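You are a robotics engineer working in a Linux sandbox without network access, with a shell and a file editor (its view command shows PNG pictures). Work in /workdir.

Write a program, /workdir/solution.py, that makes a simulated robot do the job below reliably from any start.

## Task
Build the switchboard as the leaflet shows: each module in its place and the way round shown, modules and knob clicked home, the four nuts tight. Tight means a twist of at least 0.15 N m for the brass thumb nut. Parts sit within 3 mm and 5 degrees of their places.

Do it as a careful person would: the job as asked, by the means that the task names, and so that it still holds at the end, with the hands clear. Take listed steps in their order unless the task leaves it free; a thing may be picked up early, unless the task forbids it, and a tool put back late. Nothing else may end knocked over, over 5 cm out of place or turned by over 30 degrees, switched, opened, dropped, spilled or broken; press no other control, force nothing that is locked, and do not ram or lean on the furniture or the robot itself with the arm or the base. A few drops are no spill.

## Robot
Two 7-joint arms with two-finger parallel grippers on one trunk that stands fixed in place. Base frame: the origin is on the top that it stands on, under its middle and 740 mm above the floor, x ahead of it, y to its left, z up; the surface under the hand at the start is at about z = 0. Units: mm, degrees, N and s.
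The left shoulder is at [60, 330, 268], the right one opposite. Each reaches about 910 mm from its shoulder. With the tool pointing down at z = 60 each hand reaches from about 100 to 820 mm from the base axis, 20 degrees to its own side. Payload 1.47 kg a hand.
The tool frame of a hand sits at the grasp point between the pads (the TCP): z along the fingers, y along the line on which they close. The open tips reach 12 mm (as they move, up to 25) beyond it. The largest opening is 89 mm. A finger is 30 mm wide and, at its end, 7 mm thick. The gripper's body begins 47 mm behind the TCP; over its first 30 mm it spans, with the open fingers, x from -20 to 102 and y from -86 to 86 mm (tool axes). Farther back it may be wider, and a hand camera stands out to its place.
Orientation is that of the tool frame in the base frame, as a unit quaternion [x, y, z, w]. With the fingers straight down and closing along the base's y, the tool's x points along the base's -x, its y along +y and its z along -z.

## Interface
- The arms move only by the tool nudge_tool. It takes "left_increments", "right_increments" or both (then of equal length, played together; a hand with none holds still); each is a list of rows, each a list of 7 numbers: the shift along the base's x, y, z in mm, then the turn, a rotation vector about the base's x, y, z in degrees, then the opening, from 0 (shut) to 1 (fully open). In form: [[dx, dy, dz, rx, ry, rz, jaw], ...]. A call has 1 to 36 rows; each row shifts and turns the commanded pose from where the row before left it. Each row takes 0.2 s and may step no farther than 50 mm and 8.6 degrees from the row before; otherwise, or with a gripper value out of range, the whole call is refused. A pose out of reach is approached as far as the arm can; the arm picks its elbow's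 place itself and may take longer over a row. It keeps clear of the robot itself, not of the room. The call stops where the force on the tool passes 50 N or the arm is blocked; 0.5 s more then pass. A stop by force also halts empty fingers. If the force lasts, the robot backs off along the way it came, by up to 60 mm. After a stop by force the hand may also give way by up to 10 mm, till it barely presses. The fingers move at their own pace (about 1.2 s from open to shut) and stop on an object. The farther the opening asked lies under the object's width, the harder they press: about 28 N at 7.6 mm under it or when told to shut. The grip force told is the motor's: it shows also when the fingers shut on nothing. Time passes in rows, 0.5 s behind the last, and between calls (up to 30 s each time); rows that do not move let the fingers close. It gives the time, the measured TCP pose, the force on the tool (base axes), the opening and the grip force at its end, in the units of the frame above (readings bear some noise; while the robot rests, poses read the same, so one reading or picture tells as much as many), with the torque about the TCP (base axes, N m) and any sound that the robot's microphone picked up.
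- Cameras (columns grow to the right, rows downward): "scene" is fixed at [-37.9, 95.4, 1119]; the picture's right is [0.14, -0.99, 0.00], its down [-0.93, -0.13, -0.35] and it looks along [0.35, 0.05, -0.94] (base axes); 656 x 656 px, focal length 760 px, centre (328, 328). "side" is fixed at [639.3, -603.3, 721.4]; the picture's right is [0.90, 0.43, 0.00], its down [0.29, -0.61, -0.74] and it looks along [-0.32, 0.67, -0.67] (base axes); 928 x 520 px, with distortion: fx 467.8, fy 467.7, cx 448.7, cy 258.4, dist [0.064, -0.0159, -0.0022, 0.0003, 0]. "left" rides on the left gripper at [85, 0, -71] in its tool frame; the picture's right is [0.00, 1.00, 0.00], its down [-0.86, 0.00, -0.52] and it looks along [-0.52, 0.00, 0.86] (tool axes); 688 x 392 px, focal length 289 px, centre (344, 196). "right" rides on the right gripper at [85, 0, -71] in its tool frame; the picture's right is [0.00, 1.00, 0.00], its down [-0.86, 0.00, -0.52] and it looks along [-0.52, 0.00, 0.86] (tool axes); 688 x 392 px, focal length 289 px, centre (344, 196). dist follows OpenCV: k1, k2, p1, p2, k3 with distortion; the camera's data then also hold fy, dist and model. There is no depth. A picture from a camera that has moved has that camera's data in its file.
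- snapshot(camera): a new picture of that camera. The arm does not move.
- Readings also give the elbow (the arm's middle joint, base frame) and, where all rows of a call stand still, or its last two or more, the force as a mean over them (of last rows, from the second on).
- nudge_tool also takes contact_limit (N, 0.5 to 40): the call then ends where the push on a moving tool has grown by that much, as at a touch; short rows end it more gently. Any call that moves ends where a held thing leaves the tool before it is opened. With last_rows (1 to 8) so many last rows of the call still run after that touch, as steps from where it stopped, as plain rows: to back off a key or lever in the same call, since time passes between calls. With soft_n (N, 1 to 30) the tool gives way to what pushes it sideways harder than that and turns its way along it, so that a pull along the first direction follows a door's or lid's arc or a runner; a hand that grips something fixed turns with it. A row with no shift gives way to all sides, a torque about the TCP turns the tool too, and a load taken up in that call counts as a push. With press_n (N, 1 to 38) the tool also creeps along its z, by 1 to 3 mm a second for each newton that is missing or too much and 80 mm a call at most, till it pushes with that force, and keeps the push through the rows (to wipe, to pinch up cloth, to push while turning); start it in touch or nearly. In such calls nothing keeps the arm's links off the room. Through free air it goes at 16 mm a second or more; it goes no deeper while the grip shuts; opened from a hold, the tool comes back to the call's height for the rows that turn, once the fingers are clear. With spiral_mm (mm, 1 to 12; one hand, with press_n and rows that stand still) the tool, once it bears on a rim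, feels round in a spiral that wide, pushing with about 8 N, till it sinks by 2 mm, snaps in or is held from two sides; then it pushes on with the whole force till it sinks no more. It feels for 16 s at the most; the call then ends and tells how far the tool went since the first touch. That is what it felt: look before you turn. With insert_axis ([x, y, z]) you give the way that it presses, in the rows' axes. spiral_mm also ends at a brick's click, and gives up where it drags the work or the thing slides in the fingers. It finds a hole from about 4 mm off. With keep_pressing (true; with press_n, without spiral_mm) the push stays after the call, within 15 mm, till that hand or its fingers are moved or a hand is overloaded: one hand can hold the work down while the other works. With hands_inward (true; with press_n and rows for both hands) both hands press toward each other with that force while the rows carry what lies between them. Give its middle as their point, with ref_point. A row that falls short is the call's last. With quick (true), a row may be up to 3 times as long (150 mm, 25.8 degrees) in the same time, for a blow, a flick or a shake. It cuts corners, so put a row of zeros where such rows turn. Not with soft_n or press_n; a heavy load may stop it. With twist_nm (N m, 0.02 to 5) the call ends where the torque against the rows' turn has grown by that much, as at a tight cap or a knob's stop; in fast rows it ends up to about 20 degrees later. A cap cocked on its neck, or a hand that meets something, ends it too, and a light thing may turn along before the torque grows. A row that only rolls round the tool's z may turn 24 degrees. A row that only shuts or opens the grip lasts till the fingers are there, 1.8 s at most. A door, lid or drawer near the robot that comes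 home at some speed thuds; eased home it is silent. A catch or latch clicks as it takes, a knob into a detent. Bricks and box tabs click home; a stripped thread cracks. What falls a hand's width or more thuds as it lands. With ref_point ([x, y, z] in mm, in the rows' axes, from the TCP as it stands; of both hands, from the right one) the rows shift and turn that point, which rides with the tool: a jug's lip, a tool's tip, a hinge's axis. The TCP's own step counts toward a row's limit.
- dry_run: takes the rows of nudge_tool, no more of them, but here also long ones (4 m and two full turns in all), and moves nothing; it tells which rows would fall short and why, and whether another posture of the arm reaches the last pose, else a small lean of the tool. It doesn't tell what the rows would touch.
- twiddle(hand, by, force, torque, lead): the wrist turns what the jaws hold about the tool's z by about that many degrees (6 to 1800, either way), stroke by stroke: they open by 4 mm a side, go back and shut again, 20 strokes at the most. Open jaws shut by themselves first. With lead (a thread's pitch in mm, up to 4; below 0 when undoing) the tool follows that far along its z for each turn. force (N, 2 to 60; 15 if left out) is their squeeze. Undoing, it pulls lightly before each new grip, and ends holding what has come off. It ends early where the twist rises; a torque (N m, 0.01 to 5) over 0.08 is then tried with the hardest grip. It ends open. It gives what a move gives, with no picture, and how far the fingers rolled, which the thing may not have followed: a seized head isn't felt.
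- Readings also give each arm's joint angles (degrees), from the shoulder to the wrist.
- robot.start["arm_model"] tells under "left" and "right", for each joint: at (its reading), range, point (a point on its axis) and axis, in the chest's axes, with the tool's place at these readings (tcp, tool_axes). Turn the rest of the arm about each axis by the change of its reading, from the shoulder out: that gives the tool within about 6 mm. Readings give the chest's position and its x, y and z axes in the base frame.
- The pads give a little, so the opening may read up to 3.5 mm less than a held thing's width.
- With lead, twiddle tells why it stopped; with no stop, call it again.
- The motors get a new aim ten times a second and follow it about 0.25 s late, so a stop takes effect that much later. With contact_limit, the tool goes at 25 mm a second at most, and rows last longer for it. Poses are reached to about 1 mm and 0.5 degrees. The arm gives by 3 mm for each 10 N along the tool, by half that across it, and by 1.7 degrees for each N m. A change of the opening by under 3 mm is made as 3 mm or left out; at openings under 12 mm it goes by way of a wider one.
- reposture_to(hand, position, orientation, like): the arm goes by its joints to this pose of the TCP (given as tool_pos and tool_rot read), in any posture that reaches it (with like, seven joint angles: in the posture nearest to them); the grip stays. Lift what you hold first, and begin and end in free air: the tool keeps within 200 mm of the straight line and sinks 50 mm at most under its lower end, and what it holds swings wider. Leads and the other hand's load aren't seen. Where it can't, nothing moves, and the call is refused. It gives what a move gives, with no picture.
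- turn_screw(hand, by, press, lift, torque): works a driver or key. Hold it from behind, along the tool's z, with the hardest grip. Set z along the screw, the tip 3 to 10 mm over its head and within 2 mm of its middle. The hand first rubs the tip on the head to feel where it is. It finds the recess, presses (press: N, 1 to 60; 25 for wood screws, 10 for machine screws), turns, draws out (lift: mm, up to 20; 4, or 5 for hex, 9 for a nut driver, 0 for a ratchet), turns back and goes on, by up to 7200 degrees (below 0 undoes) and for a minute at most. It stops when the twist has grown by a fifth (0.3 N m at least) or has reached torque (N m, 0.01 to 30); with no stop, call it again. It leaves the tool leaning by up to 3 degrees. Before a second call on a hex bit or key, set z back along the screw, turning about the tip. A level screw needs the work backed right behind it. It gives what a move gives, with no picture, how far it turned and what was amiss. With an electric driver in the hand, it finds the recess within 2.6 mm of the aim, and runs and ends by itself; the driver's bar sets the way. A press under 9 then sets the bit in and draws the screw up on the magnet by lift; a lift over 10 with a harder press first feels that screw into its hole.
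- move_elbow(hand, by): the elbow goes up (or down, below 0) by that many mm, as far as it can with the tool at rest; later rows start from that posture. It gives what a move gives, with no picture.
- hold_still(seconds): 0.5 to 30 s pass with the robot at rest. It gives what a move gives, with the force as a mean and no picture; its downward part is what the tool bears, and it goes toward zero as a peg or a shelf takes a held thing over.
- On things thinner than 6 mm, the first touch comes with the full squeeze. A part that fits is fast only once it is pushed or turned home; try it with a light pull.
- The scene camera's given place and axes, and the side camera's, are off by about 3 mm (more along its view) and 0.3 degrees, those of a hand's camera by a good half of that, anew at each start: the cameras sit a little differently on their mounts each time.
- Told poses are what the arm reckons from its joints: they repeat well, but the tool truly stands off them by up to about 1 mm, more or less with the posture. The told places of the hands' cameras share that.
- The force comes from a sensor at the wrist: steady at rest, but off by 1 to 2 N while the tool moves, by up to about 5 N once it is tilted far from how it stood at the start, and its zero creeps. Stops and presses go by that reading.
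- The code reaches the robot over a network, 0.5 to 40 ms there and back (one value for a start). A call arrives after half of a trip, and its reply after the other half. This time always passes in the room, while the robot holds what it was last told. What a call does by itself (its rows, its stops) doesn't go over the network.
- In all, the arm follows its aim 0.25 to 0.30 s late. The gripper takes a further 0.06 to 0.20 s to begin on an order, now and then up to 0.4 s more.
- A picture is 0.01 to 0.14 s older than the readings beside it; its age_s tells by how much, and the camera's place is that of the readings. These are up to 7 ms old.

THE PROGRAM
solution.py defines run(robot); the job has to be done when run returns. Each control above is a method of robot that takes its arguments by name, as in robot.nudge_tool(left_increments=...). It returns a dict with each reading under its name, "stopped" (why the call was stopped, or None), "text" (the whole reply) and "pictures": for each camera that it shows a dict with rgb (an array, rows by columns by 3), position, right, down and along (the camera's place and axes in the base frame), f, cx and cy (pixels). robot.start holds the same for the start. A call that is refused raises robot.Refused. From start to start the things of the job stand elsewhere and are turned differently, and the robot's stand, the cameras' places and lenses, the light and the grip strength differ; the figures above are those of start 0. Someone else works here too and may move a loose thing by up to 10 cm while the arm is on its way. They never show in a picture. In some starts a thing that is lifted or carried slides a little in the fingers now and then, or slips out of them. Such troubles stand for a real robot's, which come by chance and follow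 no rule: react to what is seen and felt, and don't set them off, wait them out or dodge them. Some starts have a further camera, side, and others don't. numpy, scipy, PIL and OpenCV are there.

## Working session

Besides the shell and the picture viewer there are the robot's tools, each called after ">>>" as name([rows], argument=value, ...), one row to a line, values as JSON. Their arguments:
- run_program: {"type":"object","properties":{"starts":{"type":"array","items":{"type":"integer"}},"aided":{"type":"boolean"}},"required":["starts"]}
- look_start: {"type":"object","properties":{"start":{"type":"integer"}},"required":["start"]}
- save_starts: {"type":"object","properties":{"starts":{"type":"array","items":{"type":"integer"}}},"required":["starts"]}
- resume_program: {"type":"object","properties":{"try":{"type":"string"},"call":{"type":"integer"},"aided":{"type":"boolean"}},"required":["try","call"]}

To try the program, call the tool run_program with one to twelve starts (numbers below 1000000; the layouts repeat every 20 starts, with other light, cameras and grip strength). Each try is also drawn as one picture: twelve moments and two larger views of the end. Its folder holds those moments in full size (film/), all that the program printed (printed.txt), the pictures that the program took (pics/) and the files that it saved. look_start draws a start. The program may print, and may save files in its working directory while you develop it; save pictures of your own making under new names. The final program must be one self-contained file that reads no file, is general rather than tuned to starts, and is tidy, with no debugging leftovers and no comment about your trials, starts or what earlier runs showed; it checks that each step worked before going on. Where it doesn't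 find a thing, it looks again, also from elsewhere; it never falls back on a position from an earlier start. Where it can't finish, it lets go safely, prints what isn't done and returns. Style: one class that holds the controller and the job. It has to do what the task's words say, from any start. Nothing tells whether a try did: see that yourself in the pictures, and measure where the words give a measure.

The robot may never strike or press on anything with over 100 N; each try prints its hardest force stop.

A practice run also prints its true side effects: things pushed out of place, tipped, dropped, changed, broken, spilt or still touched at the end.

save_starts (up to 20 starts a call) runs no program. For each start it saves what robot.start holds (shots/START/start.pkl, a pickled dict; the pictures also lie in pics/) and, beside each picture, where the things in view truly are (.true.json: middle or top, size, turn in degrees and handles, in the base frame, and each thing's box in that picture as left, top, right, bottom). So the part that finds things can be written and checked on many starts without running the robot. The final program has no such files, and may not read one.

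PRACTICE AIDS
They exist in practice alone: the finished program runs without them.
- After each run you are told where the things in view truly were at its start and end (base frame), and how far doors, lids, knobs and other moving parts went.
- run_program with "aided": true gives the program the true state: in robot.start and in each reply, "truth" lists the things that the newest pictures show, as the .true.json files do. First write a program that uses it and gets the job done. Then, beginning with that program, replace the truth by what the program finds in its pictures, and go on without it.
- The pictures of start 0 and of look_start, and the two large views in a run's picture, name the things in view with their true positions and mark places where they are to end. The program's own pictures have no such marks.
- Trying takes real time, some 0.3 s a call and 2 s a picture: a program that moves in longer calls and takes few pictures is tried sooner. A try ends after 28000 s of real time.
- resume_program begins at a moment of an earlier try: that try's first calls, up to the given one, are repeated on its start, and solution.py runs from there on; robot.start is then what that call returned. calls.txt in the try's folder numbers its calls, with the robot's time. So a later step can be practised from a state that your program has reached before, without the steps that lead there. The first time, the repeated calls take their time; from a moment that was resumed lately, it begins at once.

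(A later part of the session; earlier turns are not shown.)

>>> run_program(starts=[2,3,47,29,110,72,13,55,37,99], aided=true)

```text
start 2: the program ran to its end; ended at 68 s after 50 calls; force stops 0; side effects: none; picture: runs/007_start2/film.png
truly, at the start (base frame, mm): wooden back box middle [254.0, 228.0, 33.0], turned -108.0 degrees; module grid middle [282.0, 523.0, 17.0], turned -90.0 degrees; cover plate middle [184.0, -112.0, 17.0], turned -91.0 degrees; rocker switch module middle [430.0, 437.0, 11.0], turned -47.0 degrees; five-pin socket module middle [517.0, 422.0, 14.0], turned 20.0 degrees; trip breaker module middle [457.0, 639.0, 11.0], turned 103.0 degrees; rocker switch module middle [422.0, 506.0, 11.0], turned 93.0 degrees; five-pin socket module middle [497.0, 716.0, 14.0], turned 135.0 degrees; rocker switch module middle [536.0, 567.0, 11.0], turned 87.0 degrees; rocker switch module middle [489.0, -16.0, 11.0], turned 125.0 degrees; fan regulator module middle [434.0, 256.0, 19.0], turned -97.0 degrees; pilot lamp module middle [606.0, -81.0, 11.0], turned -71.0 degrees; rocker switch module middle [506.0, 149.0, 11.0], turned -150.0 degrees; charging socket module middle [471.0, -146.0, 14.0], turned 156.0 degrees; rocker switch module middle [383.0, -298.0, 11.0], turned 22.0 degrees; regulator knob middle [415.0, 324.0, 8.0], turned 142.0 degrees
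truly, at the end (base frame, mm): wooden back box middle [254.0, 228.0, 33.0], turned -108.0 degrees; module grid middle [282.0, 523.0, 17.0], turned -90.0 degrees; cover plate middle [184.0, -112.0, 17.0], turned -91.0 degrees; rocker switch module middle [430.0, 437.0, 11.0], turned -47.0 degrees; five-pin socket module middle [517.0, 422.0, 14.0], turned 20.0 degrees; trip breaker module middle [457.0, 639.0, 11.0], turned 103.0 degrees; rocker switch module middle [422.0, 506.0, 11.0], turned 93.0 degrees; five-pin socket module middle [497.0, 716.0, 14.0], turned 135.0 degrees; rocker switch module middle [536.0, 567.0, 11.0], turned 87.0 degrees; rocker switch module middle [489.0, -16.0, 11.0], turned 125.0 degrees; fan regulator module middle [434.0, 256.0, 19.0], turned -97.0 degrees; pilot lamp module middle [606.0, -81.0, 11.0], turned -71.0 degrees; rocker switch module middle [506.0, 149.0, 11.0], turned -150.0 degrees; charging socket module middle [471.0, -146.0, 14.0], turned 156.0 degrees; rocker switch module middle [383.0, -298.0, 11.0], turned 22.0 degrees; regulator knob middle [415.0, 324.0, 8.0], turned 142.0 degrees

start 3: the program ran to its end; ended at 76 s after 56 calls; force stops 0; side effects: none; picture: runs/007_start3/film.png
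truly, at the start (base frame, mm): wooden back box middle [211.0, -76.0, 33.0], turned 138.0 degrees; module grid middle [266.0, 250.0, 17.0], turned -84.0 degrees; cover plate middle [221.0, -379.0, 17.0], turned -90.0 degrees; rocker switch module middle [447.0, -56.0, 11.0], turned 144.0 degrees; five-pin socket module middle [448.0, 114.0, 14.0], turned 149.0 degrees; trip breaker module middle [433.0, 209.0, 11.0], turned 85.0 degrees; rocker switch module middle [383.0, 472.0, 11.0], turned 123.0 degrees; five-pin socket module middle [568.0, 301.0, 14.0], turned 136.0 degrees; rocker switch module middle [521.0, 389.0, 11.0], turned 114.0 degrees; rocker switch module middle [410.0, -201.0, 11.0], turned 5.0 degrees; fan regulator module middle [371.0, -393.0, 19.0], turned 104.0 degrees; pilot lamp module middle [542.0, -362.0, 11.0], turned -54.0 degrees; rocker switch module middle [482.0, -440.0, 11.0], turned 83.0 degrees; charging socket module middle [445.0, -367.0, 14.0], turned -125.0 degrees; rocker switch module middle [450.0, -606.0, 11.0], turned 23.0 degrees; regulator knob middle [561.0, 207.0, 8.0], turned 133.0 degrees
truly, at the end (base frame, mm): wooden back box middle [211.0, -76.0, 33.0], turned 138.0 degrees; module grid middle [266.0, 250.0, 17.0], turned -84.0 degrees; cover plate middle [221.0, -379.0, 17.0], turned -90.0 degrees; rocker switch module middle [447.0, -56.0, 11.0], turned 144.0 degrees; five-pin socket module middle [448.0, 114.0, 14.0], turned 149.0 degrees; trip breaker module middle [433.0, 209.0, 11.0], turned 85.0 degrees; rocker switch module middle [383.0, 472.0, 11.0], turned 123.0 degrees; five-pin socket module middle [568.0, 301.0, 14.0], turned 136.0 degrees; rocker switch module middle [521.0, 389.0, 11.0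], turned 114.0 degrees; rocker switch module middle [410.0, -201.0, 11.0], turned 5.0 degrees; fan regulator module middle [371.0, -393.0, 19.0], turned 104.0 degrees; pilot lamp module middle [542.0, -362.0, 11.0], turned -54.0 degrees; rocker switch module middle [482.0, -440.0, 11.0], turned 83.0 degrees; charging socket module middle [445.0, -367.0, 14.0], turned -125.0 degrees; rocker switch module middle [450.0, -606.0, 11.0], turned 23.0 degrees; regulator knob middle [561.0, 207.0, 8.0], turned 133.0 degrees

start 47: the program ran to its end; ended at 86 s after 56 calls; force stops 0; side effects: none; picture: runs/007_start47/film.png
truly, at the start (base frame, mm): wooden back box middle [208.0, 112.0, 33.0], turned 60.0 degrees; module grid middle [249.0, 432.0, 17.0], turned -75.0 degrees; cover plate middle [273.0, -208.0, 17.0], turned -80.0 degrees; rocker switch module middle [447.0, 293.0, 11.0], turned 44.0 degrees; five-pin socket module middle [577.0, 447.0, 14.0], turned -98.0 degrees; trip breaker module middle [562.0, 551.0, 11.0], turned 63.0 degrees; rocker switch module middle [522.0, 296.0, 11.0], turned -6.0 degrees; five-pin socket module middle [411.0, 444.0, 14.0], turned 15.0 degrees; rocker switch module middle [450.0, 370.0, 11.0], turned -177.0 degrees; rocker switch module middle [416.0, 45.0, 11.0], turned -120.0 degrees; fan regulator module middle [443.0, -254.0, 19.0], turned -24.0 degrees; pilot lamp module middle [539.0, -208.0, 11.0], turned -42.0 degrees; rocker switch module middle [428.0, -177.0, 11.0], turned 61.0 degrees; charging socket module middle [464.0, -77.0, 14.0], turned -52.0 degrees; rocker switch module middle [534.0, -285.0, 11.0], turned 163.0 degrees; regulator knob middle [377.0, 212.0, 8.0],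 turned -97.0 degrees
truly, at the end (base frame, mm): wooden back box middle [208.0, 112.0, 33.0], turned 60.0 degrees; module grid middle [249.0, 432.0, 17.0], turned -75.0 degrees; cover plate middle [273.0, -208.0, 17.0], turned -80.0 degrees; rocker switch module middle [447.0, 293.0, 11.0], turned 44.0 degrees; five-pin socket module middle [577.0, 447.0, 14.0], turned -98.0 degrees; trip breaker module middle [562.0, 551.0, 11.0], turned 63.0 degrees; rocker switch module middle [522.0, 296.0, 11.0], turned -6.0 degrees; five-pin socket module middle [411.0, 444.0, 14.0], turned 15.0 degrees; rocker switch module middle [450.0, 370.0, 11.0], turned -177.0 degrees; rocker switch module middle [416.0, 45.0, 11.0], turned -120.0 degrees; fan regulator module middle [443.0, -254.0, 19.0], turned -24.0 degrees; pilot lamp module middle [539.0, -208.0, 11.0], turned -42.0 degrees; rocker switch module middle [428.0, -177.0, 11.0], turned 61.0 degrees; charging socket module middle [464.0, -77.0, 14.0], turned -52.0 degrees; rocker switch module middle [534.0, -285.0, 11.0], turned 163.0 degrees; regulator knob middle [377.0, 212.0, 8.0], turned -97.0 degrees

start 29: the program ran to its end; ended at 66 s after 53 calls; force stops 0; side effects: none; picture: runs/007_start29/film.png
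truly, at the start (base frame, mm): wooden back box middle [230.0, 12.0, 33.0], turned 56.0 degrees; module grid middle [274.0, 348.0, 17.0], turned -93.0 degrees; cover plate middle [278.0, -289.0, 17.0], turned -90.0 degrees; rocker switch module middle [471.0, -199.0, 11.0], turned 15.0 degrees; five-pin socket module middle [492.0, 97.0, 14.0], turned 85.0 degrees; trip breaker module middle [557.0, 395.0, 11.0], turned -20.0 degrees; rocker switch module middle [496.0, 288.0, 11.0], turned 172.0 degrees; five-pin socket module middle [450.0, 534.0, 14.0], turned 8.0 degrees; rocker switch module middle [516.0, 199.0, 11.0], turned -51.0 degrees; rocker switch module middle [536.0, -224.0, 11.0], turned -48.0 degrees; fan regulator module middle [428.0, -127.0, 19.0], turned -46.0 degrees; pilot lamp module middle [478.0, 13.0, 11.0], turned 75.0 degrees; rocker switch module middle [509.0, -401.0, 11.0], turned 145.0 degrees; charging socket module middle [494.0, -496.0, 14.0], turned 74.0 degrees; rocker switch module middle [311.0, -504.0, 11.0], turned -172.0 degrees; regulator knob middle [407.0, 308.0, 8.0], turned -89.0 degrees
truly, at the end (base frame, mm): wooden back box middle [230.0, 12.0, 33.0], turned 56.0 degrees; module grid middle [274.0, 348.0, 17.0], turned -93.0 degrees; cover plate middle [278.0, -289.0, 17.0], turned -90.0 degrees; rocker switch module middle [471.0, -199.0, 11.0], turned 15.0 degrees; five-pin socket module middle [492.0, 97.0, 14.0], turned 85.0 degrees; trip breaker module middle [557.0, 395.0, 11.0], turned -20.0 degrees; rocker switch module middle [496.0, 288.0, 11.0], turned 172.0 degrees; five-pin socket module middle [450.0, 534.0, 14.0], turned 8.0 degrees; rocker switch module middle [516.0, 199.0, 11.0], turned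 -51.0 degrees; rocker switch module middle [536.0, -224.0, 11.0], turned -48.0 degrees; fan regulator module middle [428.0, -127.0, 19.0], turned -46.0 degrees; pilot lamp module middle [478.0, 13.0, 11.0], turned 75.0 degrees; rocker switch module middle [509.0, -401.0, 11.0], turned 145.0 degrees; charging socket module middle [494.0, -496.0, 14.0], turned 74.0 degrees; rocker switch module middle [311.0, -504.0, 11.0], turned -172.0 degrees; regulator knob middle [407.0, 308.0, 8.0], turned -89.0 degrees

start 110: the program ran to its end; ended at 73 s after 56 calls; force stops 0; side effects: none; picture: runs/007_start110/film.png
truly, at the start (base frame, mm): wooden back box middle [195.0, 115.0, 33.0], turned -109.0 degrees; module grid middle [311.0, 405.0, 17.0], turned -87.0 degrees; cover plate middle [266.0, -220.0, 17.0], turned -112.0 degrees; rocker switch module middle [459.0, 276.0, 11.0], turned 77.0 degrees; five-pin socket module middle [456.0, 378.0, 14.0], turned -54.0 degrees; trip breaker module middle [357.0, 78.0, 11.0], turned -100.0 degrees; rocker switch module middle [514.0, 114.0, 11.0], turned 129.0 degrees; five-pin socket module middle [386.0, 621.0, 14.0], turned -124.0 degrees; rocker switch module middle [639.0, 453.0, 11.0], turned -147.0 degrees; rocker switch module middle [510.0, 33.0, 11.0], turned 98.0 degrees; fan regulator module middle [441.0, -358.0, 19.0], turned 33.0 degrees; pilot lamp module middle [426.0, 40.0, 11.0], turned 137.0 degrees; rocker switch module middle [471.0, -145.0, 11.0], turned 34.0 degrees; charging socket module middle [600.0, -148.0, 14.0], turned 163.0 degrees; rocker switch module middle [528.0, -278.0, 11.0], turned 33.0 degrees; regulator knob middle [370.0, 182.0, 8.0], turned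 -86.0 degrees
truly, at the end (base frame, mm): wooden back box middle [195.0, 115.0, 33.0], turned -109.0 degrees; module grid middle [311.0, 405.0, 17.0], turned -87.0 degrees; cover plate middle [266.0, -220.0, 17.0], turned -112.0 degrees; rocker switch module middle [459.0, 276.0, 11.0], turned 77.0 degrees; five-pin socket module middle [456.0, 378.0, 14.0], turned -54.0 degrees; trip breaker module middle [357.0, 78.0, 11.0], turned -100.0 degrees; rocker switch module middle [514.0, 114.0, 11.0], turned 129.0 degrees; five-pin socket module middle [386.0, 621.0, 14.0], turned -124.0 degrees; rocker switch module middle [639.0, 453.0, 11.0], turned -147.0 degrees; rocker switch module middle [510.0, 33.0, 11.0], turned 98.0 degrees; fan regulator module middle [441.0, -358.0, 19.0], turned 33.0 degrees; pilot lamp module middle [426.0, 40.0, 11.0], turned 137.0 degrees; rocker switch module middle [471.0, -145.0, 11.0], turned 34.0 degrees; charging socket module middle [600.0, -148.0, 14.0], turned 163.0 degrees; rocker switch module middle [528.0, -278.0, 11.0], turned 33.0 degrees; regulator knob middle [370.0, 182.0, 8.0], turned -86.0 degrees

start 72: the program ran to its end; ended at 67 s after 53 calls; force stops 0; side effects: none; picture: runs/007_start72/film.png
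truly, at the start (base frame, mm): wooden back box middle [222.0, 176.0, 33.0], turned 8.0 degrees; module grid middle [245.0, 541.0, 17.0], turned -98.0 degrees; cover plate middle [239.0, -125.0, 17.0], turned -69.0 degrees; rocker switch module middle [421.0, 283.0, 11.0], turned 174.0 degrees; five-pin socket module middle [512.0, 333.0, 14.0], turned -15.0 degrees; trip breaker module middle [479.0, 684.0, 11.0], turned 154.0 degrees; rocker switch module middle [401.0, 677.0, 11.0], turned -89.0 degrees; five-pin socket module middle [298.0, 728.0, 14.0], turned 147.0 degrees; rocker switch module middle [504.0, 493.0, 11.0], turned 20.0 degrees; rocker switch module middle [374.0, 351.0, 11.0], turned -68.0 degrees; fan regulator module middle [448.0, -306.0, 19.0], turned 137.0 degrees; pilot lamp module middle [575.0, -96.0, 11.0], turned 107.0 degrees; rocker switch module middle [420.0, -15.0, 11.0], turned -171.0 degrees; charging socket module middle [451.0, 63.0, 14.0], turned -85.0 degrees; rocker switch module middle [462.0, -88.0, 11.0], turned 142.0 degrees; regulator knob middle [523.0, 399.0, 8.0], turned 8.0 degrees
truly, at the end (base frame, mm): wooden back box middle [222.0, 176.0, 33.0], turned 8.0 degrees; module grid middle [245.0, 541.0, 17.0], turned -98.0 degrees; cover plate middle [239.0, -125.0, 17.0], turned -69.0 degrees; rocker switch module middle [421.0, 283.0, 11.0], turned 174.0 degrees; five-pin socket module middle [512.0, 333.0, 14.0], turned -15.0 degrees; trip breaker module middle [479.0, 684.0, 11.0], turned 154.0 degrees; rocker switch module middle [401.0, 677.0, 11.0], turned -89.0 degrees; five-pin socket module middle [298.0, 728.0, 14.0], turned 147.0 degrees; rocker switch module middle [504.0, 493.0, 11.0], turned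 20.0 degrees; rocker switch module middle [374.0, 351.0, 11.0], turned -68.0 degrees; fan regulator module middle [448.0, -306.0, 19.0], turned 137.0 degrees; pilot lamp module middle [575.0, -96.0, 11.0], turned 107.0 degrees; rocker switch module middle [420.0, -15.0, 11.0], turned -171.0 degrees; charging socket module middle [451.0, 63.0, 14.0], turned -85.0 degrees; rocker switch module middle [462.0, -88.0, 11.0], turned 142.0 degrees; regulator knob middle [523.0, 399.0, 8.0], turned 8.0 degrees

start 13: the program ran to its end; ended at 72 s after 53 calls; force stops 0; side effects: none; picture: runs/007_start13/film.png
truly, at the start (base frame, mm): wooden back box middle [267.0, 240.0, 33.0], turned -90.0 degrees; module grid middle [214.0, 530.0, 17.0], turned -67.0 degrees; cover plate middle [267.0, -60.0, 17.0], turned -75.0 degrees; rocker switch module middle [513.0, 297.0, 16.0], turned -77.0 degrees; five-pin socket module middle [416.0, 248.0, 14.0], turned -61.0 degrees; trip breaker module middle [444.0, 667.0, 11.0], turned 42.0 degrees; rocker switch module middle [566.0, 515.0, 11.0], turned 161.0 degrees; five-pin socket module middle [497.0, 751.0, 14.0], turned -161.0 degrees; rocker switch module middle [475.0, 588.0, 11.0], turned -63.0 degrees; rocker switch module middle [440.0, 71.0, 11.0], turned -169.0 degrees; fan regulator module middle [503.0, 108.0, 19.0], turned -89.0 degrees; pilot lamp module middle [472.0, -8.0, 11.0], turned -108.0 degrees; rocker switch module middle [498.0, -109.0, 11.0], turned -56.0 degrees; charging socket module middle [616.0, -104.0, 14.0], turned -1.0 degrees; rocker switch module middle [472.0, -234.0, 11.0], turned -29.0 degrees; regulator knob middle [465.0, 348.0, 8.0], turned 177.0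 degrees
truly, at the end (base frame, mm): wooden back box middle [267.0, 240.0, 33.0], turned -90.0 degrees; module grid middle [214.0, 530.0, 17.0], turned -67.0 degrees; cover plate middle [267.0, -60.0, 17.0], turned -75.0 degrees; rocker switch module middle [513.0, 297.0, 16.0], turned -77.0 degrees; five-pin socket module middle [416.0, 248.0, 14.0], turned -61.0 degrees; trip breaker module middle [444.0, 667.0, 11.0], turned 42.0 degrees; rocker switch module middle [566.0, 515.0, 11.0], turned 161.0 degrees; five-pin socket module middle [497.0, 751.0, 14.0], turned -161.0 degrees; rocker switch module middle [475.0, 588.0, 11.0], turned -63.0 degrees; rocker switch module middle [440.0, 71.0, 11.0], turned -169.0 degrees; fan regulator module middle [503.0, 108.0, 19.0], turned -89.0 degrees; pilot lamp module middle [472.0, -8.0, 11.0], turned -108.0 degrees; rocker switch module middle [498.0, -109.0, 11.0], turned -56.0 degrees; charging socket module middle [616.0, -104.0, 14.0], turned -1.0 degrees; rocker switch module middle [472.0, -234.0, 11.0], turned -29.0 degrees; regulator knob middle [465.0, 348.0, 8.0], turned 177.0 degrees

start 55: the program ran to its end; ended at 74 s after 56 calls; force stops 0; side effects: none; picture: runs/007_start55/film.png
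truly, at the start (base frame, mm): wooden back box middle [218.0, 157.0, 33.0], turned -1.0 degrees; module grid middle [247.0, 531.0, 17.0], turned -79.0 degrees; cover plate middle [247.0, -122.0, 17.0], turned -102.0 degrees; rocker switch module middle [494.0, 399.0, 11.0], turned 76.0 degrees; five-pin socket module middle [407.0, 521.0, 14.0], turned -52.0 degrees; trip breaker module middle [438.0, 746.0, 11.0], turned 131.0 degrees; rocker switch module middle [530.0, 486.0, 11.0], turned -137.0 degrees; five-pin socket module middle [339.0, 311.0, 14.0], turned -47.0 degrees; rocker switch module middle [562.0, 555.0, 16.0], turned -88.0 degrees; rocker switch module middle [486.0, 135.0, 11.0], turned 4.0 degrees; fan regulator module middle [510.0, 33.0, 19.0], turned -11.0 degrees; pilot lamp module middle [430.0, -187.0, 11.0], turned -94.0 degrees; rocker switch module middle [576.0, -48.0, 11.0], turned 161.0 degrees; charging socket module middle [533.0, -186.0, 14.0], turned -20.0 degrees; rocker switch module middle [354.0, -301.0, 11.0], turned 100.0 degrees; regulator knob middle [471.0, 207.0, 8.0], turned -74.0 degrees
truly, at the end (base frame, mm): wooden back box middle [218.0, 157.0, 33.0], turned -1.0 degrees; module grid middle [247.0, 531.0, 17.0], turned -79.0 degrees; cover plate middle [247.0, -122.0, 17.0], turned -102.0 degrees; rocker switch module middle [494.0, 399.0, 11.0], turned 76.0 degrees; five-pin socket module middle [407.0, 521.0, 14.0], turned -52.0 degrees; trip breaker module middle [438.0, 746.0, 11.0], turned 131.0 degrees; rocker switch module middle [530.0, 486.0, 11.0], turned -137.0 degrees; five-pin socket module middle [339.0, 311.0, 14.0], turned -47.0 degrees; rocker switch module middle [562.0, 555.0, 16.0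], turned -88.0 degrees; rocker switch module middle [486.0, 135.0, 11.0], turned 4.0 degrees; fan regulator module middle [510.0, 33.0, 19.0], turned -11.0 degrees; pilot lamp module middle [430.0, -187.0, 11.0], turned -94.0 degrees; rocker switch module middle [576.0, -48.0, 11.0], turned 161.0 degrees; charging socket module middle [533.0, -186.0, 14.0], turned -20.0 degrees; rocker switch module middle [354.0, -301.0, 11.0], turned 100.0 degrees; regulator knob middle [471.0, 207.0, 8.0], turned -74.0 degrees

start 37: the program ran to its end; ended at 71 s after 53 calls; force stops 0; side effects: none; picture: runs/007_start37/film.png
truly, at the start (base frame, mm): wooden back box middle [252.0, 211.0, 33.0], turned -92.0 degrees; module grid middle [250.0, 533.0, 17.0], turned -119.0 degrees; cover plate middle [266.0, -114.0, 17.0], turned -98.0 degrees; rocker switch module middle [451.0, 322.0, 11.0], turned -8.0 degrees; five-pin socket module middle [435.0, 410.0, 14.0], turned 0.0 degrees; trip breaker module middle [619.0, 525.0, 11.0], turned -45.0 degrees; rocker switch module middle [538.0, 591.0, 11.0], turned 166.0 degrees; five-pin socket module middle [444.0, 509.0, 14.0], turned 68.0 degrees; rocker switch module middle [483.0, 619.0, 11.0], turned 11.0 degrees; rocker switch module middle [555.0, -17.0, 11.0], turned 3.0 degrees; fan regulator module middle [472.0, 48.0, 19.0], turned -9.0 degrees; pilot lamp module middle [457.0, -41.0, 16.0], turned -100.0 degrees; rocker switch module middle [566.0, -162.0, 11.0], turned -10.0 degrees; charging socket module middle [568.0, -278.0, 14.0], turned 57.0 degrees; rocker switch module middle [482.0, -234.0, 11.0], turned 136.0 degrees; regulator knob middle [527.0, 164.0, 8.0], turned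 45.0 degrees
truly, at the end (base frame, mm): wooden back box middle [252.0, 211.0, 33.0], turned -92.0 degrees; module grid middle [250.0, 533.0, 17.0], turned -119.0 degrees; cover plate middle [266.0, -114.0, 17.0], turned -98.0 degrees; rocker switch module middle [451.0, 322.0, 11.0], turned -8.0 degrees; five-pin socket module middle [435.0, 410.0, 14.0], turned 0.0 degrees; trip breaker module middle [619.0, 525.0, 11.0], turned -45.0 degrees; rocker switch module middle [538.0, 591.0, 11.0], turned 166.0 degrees; five-pin socket module middle [444.0, 509.0, 14.0], turned 68.0 degrees; rocker switch module middle [483.0, 619.0, 11.0], turned 11.0 degrees; rocker switch module middle [555.0, -17.0, 11.0], turned 3.0 degrees; fan regulator module middle [472.0, 48.0, 19.0], turned -9.0 degrees; pilot lamp module middle [457.0, -41.0, 16.0], turned -100.0 degrees; rocker switch module middle [566.0, -162.0, 11.0], turned -10.0 degrees; charging socket module middle [568.0, -278.0, 14.0], turned 57.0 degrees; rocker switch module middle [482.0, -234.0, 11.0], turned 136.0 degrees; regulator knob middle [527.0, 164.0, 8.0], turned 45.0 degrees

start 99: the program ran to its end; ended at 87 s after 56 calls; force stops 0; side effects: none; picture: runs/007_start99/film.png
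truly, at the start (base frame, mm): wooden back box middle [196.0, -130.0, 33.0], turned -180.0 degrees; module grid middle [254.0, 246.0, 17.0], turned -83.0 degrees; cover plate middle [212.0, -389.0, 17.0], turned -88.0 degrees; rocker switch module middle [374.0, -161.0, 11.0], turned -45.0 degrees; five-pin socket module middle [499.0, 95.0, 14.0], turned 22.0 degrees; trip breaker module middle [394.0, 274.0, 11.0], turned 166.0 degrees; rocker switch module middle [454.0, 255.0, 11.0], turned 175.0 degrees; five-pin socket module middle [450.0, 403.0, 14.0], turned 146.0 degrees; rocker switch module middle [576.0, 172.0, 11.0], turned -36.0 degrees; rocker switch module middle [441.0, -387.0, 11.0], turned 13.0 degrees; fan regulator module middle [345.0, -283.0, 19.0], turned 179.0 degrees; pilot lamp module middle [353.0, -573.0, 11.0], turned 56.0 degrees; rocker switch module middle [627.0, -413.0, 11.0], turned -75.0 degrees; charging socket module middle [360.0, -441.0, 14.0], turned 69.0 degrees; rocker switch module middle [582.0, -512.0, 11.0], turned 41.0 degrees; regulator knob middle [448.0, -34.0, 8.0], turned -100.0 degrees
truly, at the end (base frame, mm): wooden back box middle [196.0, -130.0, 33.0], turned -180.0 degrees; module grid middle [254.0, 246.0, 17.0], turned -83.0 degrees; cover plate middle [212.0, -389.0, 17.0], turned -88.0 degrees; rocker switch module middle [374.0, -161.0, 11.0], turned -45.0 degrees; five-pin socket module middle [499.0, 95.0, 14.0], turned 22.0 degrees; trip breaker module middle [394.0, 274.0, 11.0], turned 166.0 degrees; rocker switch module middle [454.0, 255.0, 11.0], turned 175.0 degrees; five-pin socket module middle [450.0, 403.0, 14.0], turned 146.0 degrees; rocker switch module middle [576.0, 172.0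, 11.0], turned -36.0 degrees; rocker switch module middle [441.0, -387.0, 11.0], turned 13.0 degrees; fan regulator module middle [345.0, -283.0, 19.0], turned 179.0 degrees; pilot lamp module middle [353.0, -573.0, 11.0], turned 56.0 degrees; rocker switch module middle [627.0, -413.0, 11.0], turned -75.0 degrees; charging socket module middle [360.0, -441.0, 14.0], turned 69.0 degrees; rocker switch module middle [582.0, -512.0, 11.0], turned 41.0 degrees; regulator knob middle [448.0, -34.0, 8.0], turned -100.0 degrees
```

```bash
cd /workdir; grep -h REF runs/007*/log.txt | cut -c1-200; grep -hv None runs/007*/log.txt | grep -v REF | cut -c1-250
```

```text
REF right [ 264. -288.  195.] [  26. -111.    0.  187.  -14.   76.   26.] it found no way there; nothing moved
REF right [254. 255. 195.] [ 81.  26.   0.  92. -35.  62.  99.] it found no way there; nothing moved
REF right [254. 226. 195.] [ 81.  21.   0. 100. -36.  59. 100.] it found no way there; nothing moved
REF left [264. 410. 195.] [-41. -98.  -0. 184.  21.  70. -45.] it found no way there; nothing moved
REF right [ 264. -350.  195.] [ -14. -116.   -0.  188.    7.   79.  -13.] it found no way there; nothing moved
REF left [264. 316. 195.] [  10. -117.    0.  188.   -5.   79.    9.] it found no way there; nothing moved
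REF right [254. 230. 195.] [ 81.  22.   0.  99. -36.  60. 100.] it found no way there; nothing moved
REF right [254. 224. 195.] [ 81.  21.   0. 100. -36.  59. 100.] it found no way there; nothing moved
REF right [254. 228. 195.] [ 81.  21.   0.  99. -36.  59. 100.] it found no way there; nothing moved
REF left [264. 308. 195.] [  14. -116.    0.  188.   -7.   79.   14.] it found no way there; nothing moved
```

```bash
cd /workdir && ls . src dev runs && cat src/a_head.py src/c_body.py
```

```text
.:
dev
pics
runs
shots
solution.py
src
start0
tab.py

dev:
base.py
dims.py
dims2.py
e1.py
e2.py
e3.py
e4.py
geo.py
kin.py
mont.py
rect.py
shp.py

runs:
002_start4
003_start0
004_start0
005_start0
006_start21
006_start24
007_start110
007_start13
007_start2
007_start29
007_start3
007_start37
007_start47
007_start55
007_start72
007_start99

src:
a_head.py
c_body.py
"""Builds the modular switchboard that the leaflet shows, with two arms and their hand cameras.

Lengths are mm, angles degrees, poses 4 x 4 matrices in the base frame. A part's own frame has its
origin under its middle, z out of its face and y toward the top of the leaflet's view from above.
"""
from functools import lru_cache
from itertools import product
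from types import SimpleNamespace as Record

import cv2
import numpy as np
from scipy.spatial.transform import Rotation

HANDS = ("left", "right")
UP = np.array([0.0, 0.0, 1.0])
FULL_OPENING = 89.0
DOWNWARD = np.diag([-1.0, 1.0, -1.0, 1.0])
CAMERA_PLACE = np.array([85.0, 0.0, -71.0])
CAMERA_LEAN = 31.07

BOX_TOP, GRID_TOP, COVER_TOP, STUD_TOP, STRIP_TOP = 40.0, 46.0, 51.0, 66.0, 14.0
BODY_HEIGHT, CAP_TOP = 18.0, 28.0
STUDS = ((-110, 68), (110, -68), (110, 68), (-110, -68))
WIDE = ("charger", "fan", "socket")
NARROW = ("lamp", "breaker", "rocker")
ROUND = ("knob", "nut")
# The leaflet's steps 3 to 5: each module with the middle of its slot on the grid.
SLOTS = (("charger", 0, -37), ("fan", 0, 37), ("socket", -45, -37), ("socket", 45, -37),
         ("lamp", -56.25, 37), ("breaker", -78.75, 37),
         ("rocker", -33.75, 37), ("rocker", 33.75, 37), ("rocker", 56.25, 37),
         ("rocker", 78.75, 37), ("rocker", -78.75, -37), ("rocker", 78.75, -37))
STOCK = {"charger": 1, "fan": 1, "socket": 2, "lamp": 1, "breaker": 1, "rocker": 6, "knob": 1, "nut": 4}


# ---------------------------------------------------------------- poses

def pose(place=(0, 0, 0), yaw=0.0, pitch=0.0, roll=0.0):
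    (sy, sp, sr), (cy, cp, cr) = (f(np.radians([yaw, pitch, roll])) for f in (np.sin, np.cos))
    return np.array([[cy * cp, cy * sp * sr - sy * cr, cy * sp * cr + sy * sr, place[0]],
                     [sy * cp, sy * sp * sr + cy * cr, sy * sp * cr - cy * sr, place[1]],
                     [-sp, cp * sr, cp * cr, place[2]], [0, 0, 0, 1]])


def tool_pose(place, yaw=0.0, pitch=0.0, roll=0.0):
    """A hand's pose; with all angles zero it points down and its camera is toward the robot."""
    return pose(place, yaw, pitch, roll) @ DOWNWARD


def tool_numbers(tool):
    """The place, yaw, pitch and roll that give this pose in tool_pose."""
    m = tool @ DOWNWARD
    angles = np.arctan2(m[1, 0], m[0, 0]), -np.arcsin(np.clip(m[2, 0], -1, 1)), np.arctan2(m[2, 1], m[2, 2])
    return np.r_[tool[:3, 3], np.degrees(angles)]


def inverse(frame):
    result = np.eye(4)
    result[:3, :3] = frame[:3, :3].T
    result[:3, 3] = -frame[:3, :3].T @ frame[:3, 3]
    return result


def apply(frame, points):
    return np.asarray(points, float) @ frame[:3, :3].T + frame[:3, 3]


def shifted(frame, by):
    result = frame.copy()
    result[:3, 3] += by
    return result


def small_move(step):
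    """The pose made of a shift and a rotation vector."""
    result = pose(step[:3])
    result[:3, :3] = Rotation.from_rotvec(step[3:], degrees=True).as_matrix()
    return result


def difference(start, end):
    """The shift and rotation vector, in the base's axes, that lead from one pose to another."""
    turn = Rotation.from_matrix(end[:3, :3] @ start[:3, :3].T).as_rotvec(degrees=True)
    return np.r_[end[:3, 3] - start[:3, 3], turn]


def heading(vector):
    return np.degrees(np.arctan2(vector[1], vector[0]))


def wrap(angle):
    return (angle + 180) % 360 - 180


def norm(vectors):
    return np.linalg.norm(vectors, axis=-1)


# ---------------------------------------------------------------- the robot's body and obstacles

def tip_reach(opening):
    """How far the fingertips stand beyond the TCP."""
    return float(np.interp(opening, (0, 12, 26, 34, 45, 55, 70, 89), (24.4, 24.9, 24.8, 24.3, 23.4, 22, 18.5, 12)))


def block(frame, size, rounding=0.0):
    """A box about the frame's origin, its upright edges rounded with this radius."""
    half = np.array(size, float) / 2
    return Record(frame=frame, back=inverse(frame), half=half, rounding=rounding, radius=norm(half))


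def corners(solid):
    return apply(solid.frame, np.array(list(product((-1, 1), repeat=3))) * solid.half)


def surface_points(solid, spacing):
    axes = [np.linspace(-1, 1, int(np.ceil(2 * half / spacing)) + 1) for half in solid.half]
    cells = np.array(list(product(*axes)))
    return apply(solid.frame, cells[np.abs(cells).max(1) == 1] * solid.half)


def distance(solid, points):
    over = np.abs(apply(solid.back, points)) - solid.half + [solid.rounding, solid.rounding, 0]
    across = norm(over[:, :2].clip(0)) + over[:, :2].max(1).clip(None, 0) - solid.rounding
    over = np.c_[across, over[:, 2]]
    return norm(over.clip(0)) + over.max(1).clip(None, 0)


def clearance(points, solids, enough=40.0):
    """The least distance from the points to any of the solids, counted up to enough."""
    middle = (points.min(0) + points.max(0)) / 2
    spread = norm(points - middle).max()
    near = [s for s in solids if norm(s.frame[:3, 3] - middle) < spread + s.radius + enough]
    return min([enough] + [distance(s, points).min() for s in near])


@lru_cache(None)
def finger_blocks(opening):
    """Tips, pads and links of both fingers, in the tool frame."""
    tip = tip_reach(opening)
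    knuckle = np.array([np.interp(opening, (0, 45, 55, 89), values) for values in ((52, 70, 74, 85), (-36, -48, -52, -64))])
    root = np.array([opening / 2 + 13, tip - 44])
    along = knuckle - root
    blocks = []
    for side in (pose(), pose(yaw=180)):
        link = pose((0, *(root + knuckle) / 2), roll=heading(along)) @ pose((0, 0, -9))
        blocks += [block(side @ pose((0, opening / 2 + 3.5, tip - 5)), (30, 7, 10)),
                   block(side @ pose((0, opening / 2 + 6.5, tip - 30)), (30, 13, 42)),
                   block(side @ link, (26, norm(along), 18))]
    return blocks


@lru_cache(None)
def hand_points(opening):
    """Points all over the fingers, and over the gripper's body with its camera, in the tool frame."""
    fingers = finger_blocks(opening)
    body = [block(pose((3, 0, -66)), (46, 102, 42)), block(pose((0, 0, -120)), (70, 100, 66)),
            block(pose((0, 0, -215)), (92, 92, 124)), block(pose((-43, 0, -96)), (26, 40, 36)),
            block(pose((88, 0, -80), pitch=-CAMERA_LEAN), (28, 34, 28)),
            block(pose((54, 0, -103), pitch=-CAMERA_LEAN), (56, 14, 10))]
    return (np.vstack([surface_points(b, 6) for b in fingers if b.half[0] == 15]),
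            np.vstack([surface_points(b, 14) for b in body + [b for b in fingers if b.half[0] != 15]]))


def arm_model(start, hand):
    model = start["arm_model"][hand]
    chest = pose(start["chest position"])
    chest[:3, :3] = np.transpose(start["chest axes"])
    tool = pose(model["tcp"])
    tool[:3, :3] = Rotation.from_matrix(np.transpose(model["tool_axes"])).as_matrix()
    axes = np.array(model["axis"]) @ chest[:3, :3].T
    return Record(zero=np.array(model["at"]), limits=np.array(model["range"]), tool=chest @ tool,
                  points=apply(chest, model["point"]), axes=axes / norm(axes)[:, None], sense=np.sign(axes[0, 2]))


def forward(arm, joints):
    """The tool's pose at these joint angles, with a point on each joint's axis and the axes."""
    turns = Rotation.from_rotvec(arm.axes * np.radians(joints - arm.zero)[:, None]).as_matrix()
    frame, points, axes = np.eye(4), np.empty((7, 3)), np.empty((7, 3))
    for i in range(7):
        points[i], axes[i] = apply(frame, arm.points[i]), frame[:3, :3] @ arm.axes[i]
        frame[:3, :3] = frame[:3, :3] @ turns[i]
        frame[:3, 3] = points[i] - frame[:3, :3] @ arm.points[i]
    return frame @ arm.tool, points, axes


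def posture(arm, tool):
    """Joint angles that give this pose with the elbow straight up, or None if it is out of reach."""
    wrist = apply(tool, (0, 0, -247)) - arm.points[0]
    if norm(wrist) > 725:
        return None
    bearing = heading(wrist + [60, 0, 0])
    twist = wrap(tool_numbers(tool)[3] - bearing - 180)
    joints = np.array([arm.sense * bearing, 0, 0, 110, 0, 70, -arm.sense * twist])
    for _ in range(30):
        now, points, axes = forward(arm, joints)
        error = np.r_[difference(now, tool) * np.repeat([1 / 300, np.pi / 180], 3), -np.radians(joints[2])]
        if np.abs(error).max() < 1e-3:
            joints[6] = wrap(joints[6])
            return joints
        rates = np.vstack([np.cross(axes, now[:3, 3] - points).T / 300, axes.T, np.eye(7)[2]])
        step = np.degrees(np.linalg.solve(rates.T @ rates + 1e-4 * np.eye(7), rates.T @ error))
        joints += step * min(1, 25 / np.abs(step).max())
    return None


def strain(joints):
    """How awkward a posture is: 0 if easy, about 1 at a joint's end, infinite out of reach."""
    if joints is None or joints[3] < 18 or joints[3] > 184 or joints[5] < -90 or abs(joints[4]) > 150:
        return np.inf
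    excess = ((35 - joints[3]) / 20, (joints[3] - 166) / 14, (abs(joints[6]) - 145) / 35,
              (abs(joints[4]) - 50) / 70, (-joints[1] - 50) / 50)
    return float(np.sum(np.clip(excess, 0, None)))
```

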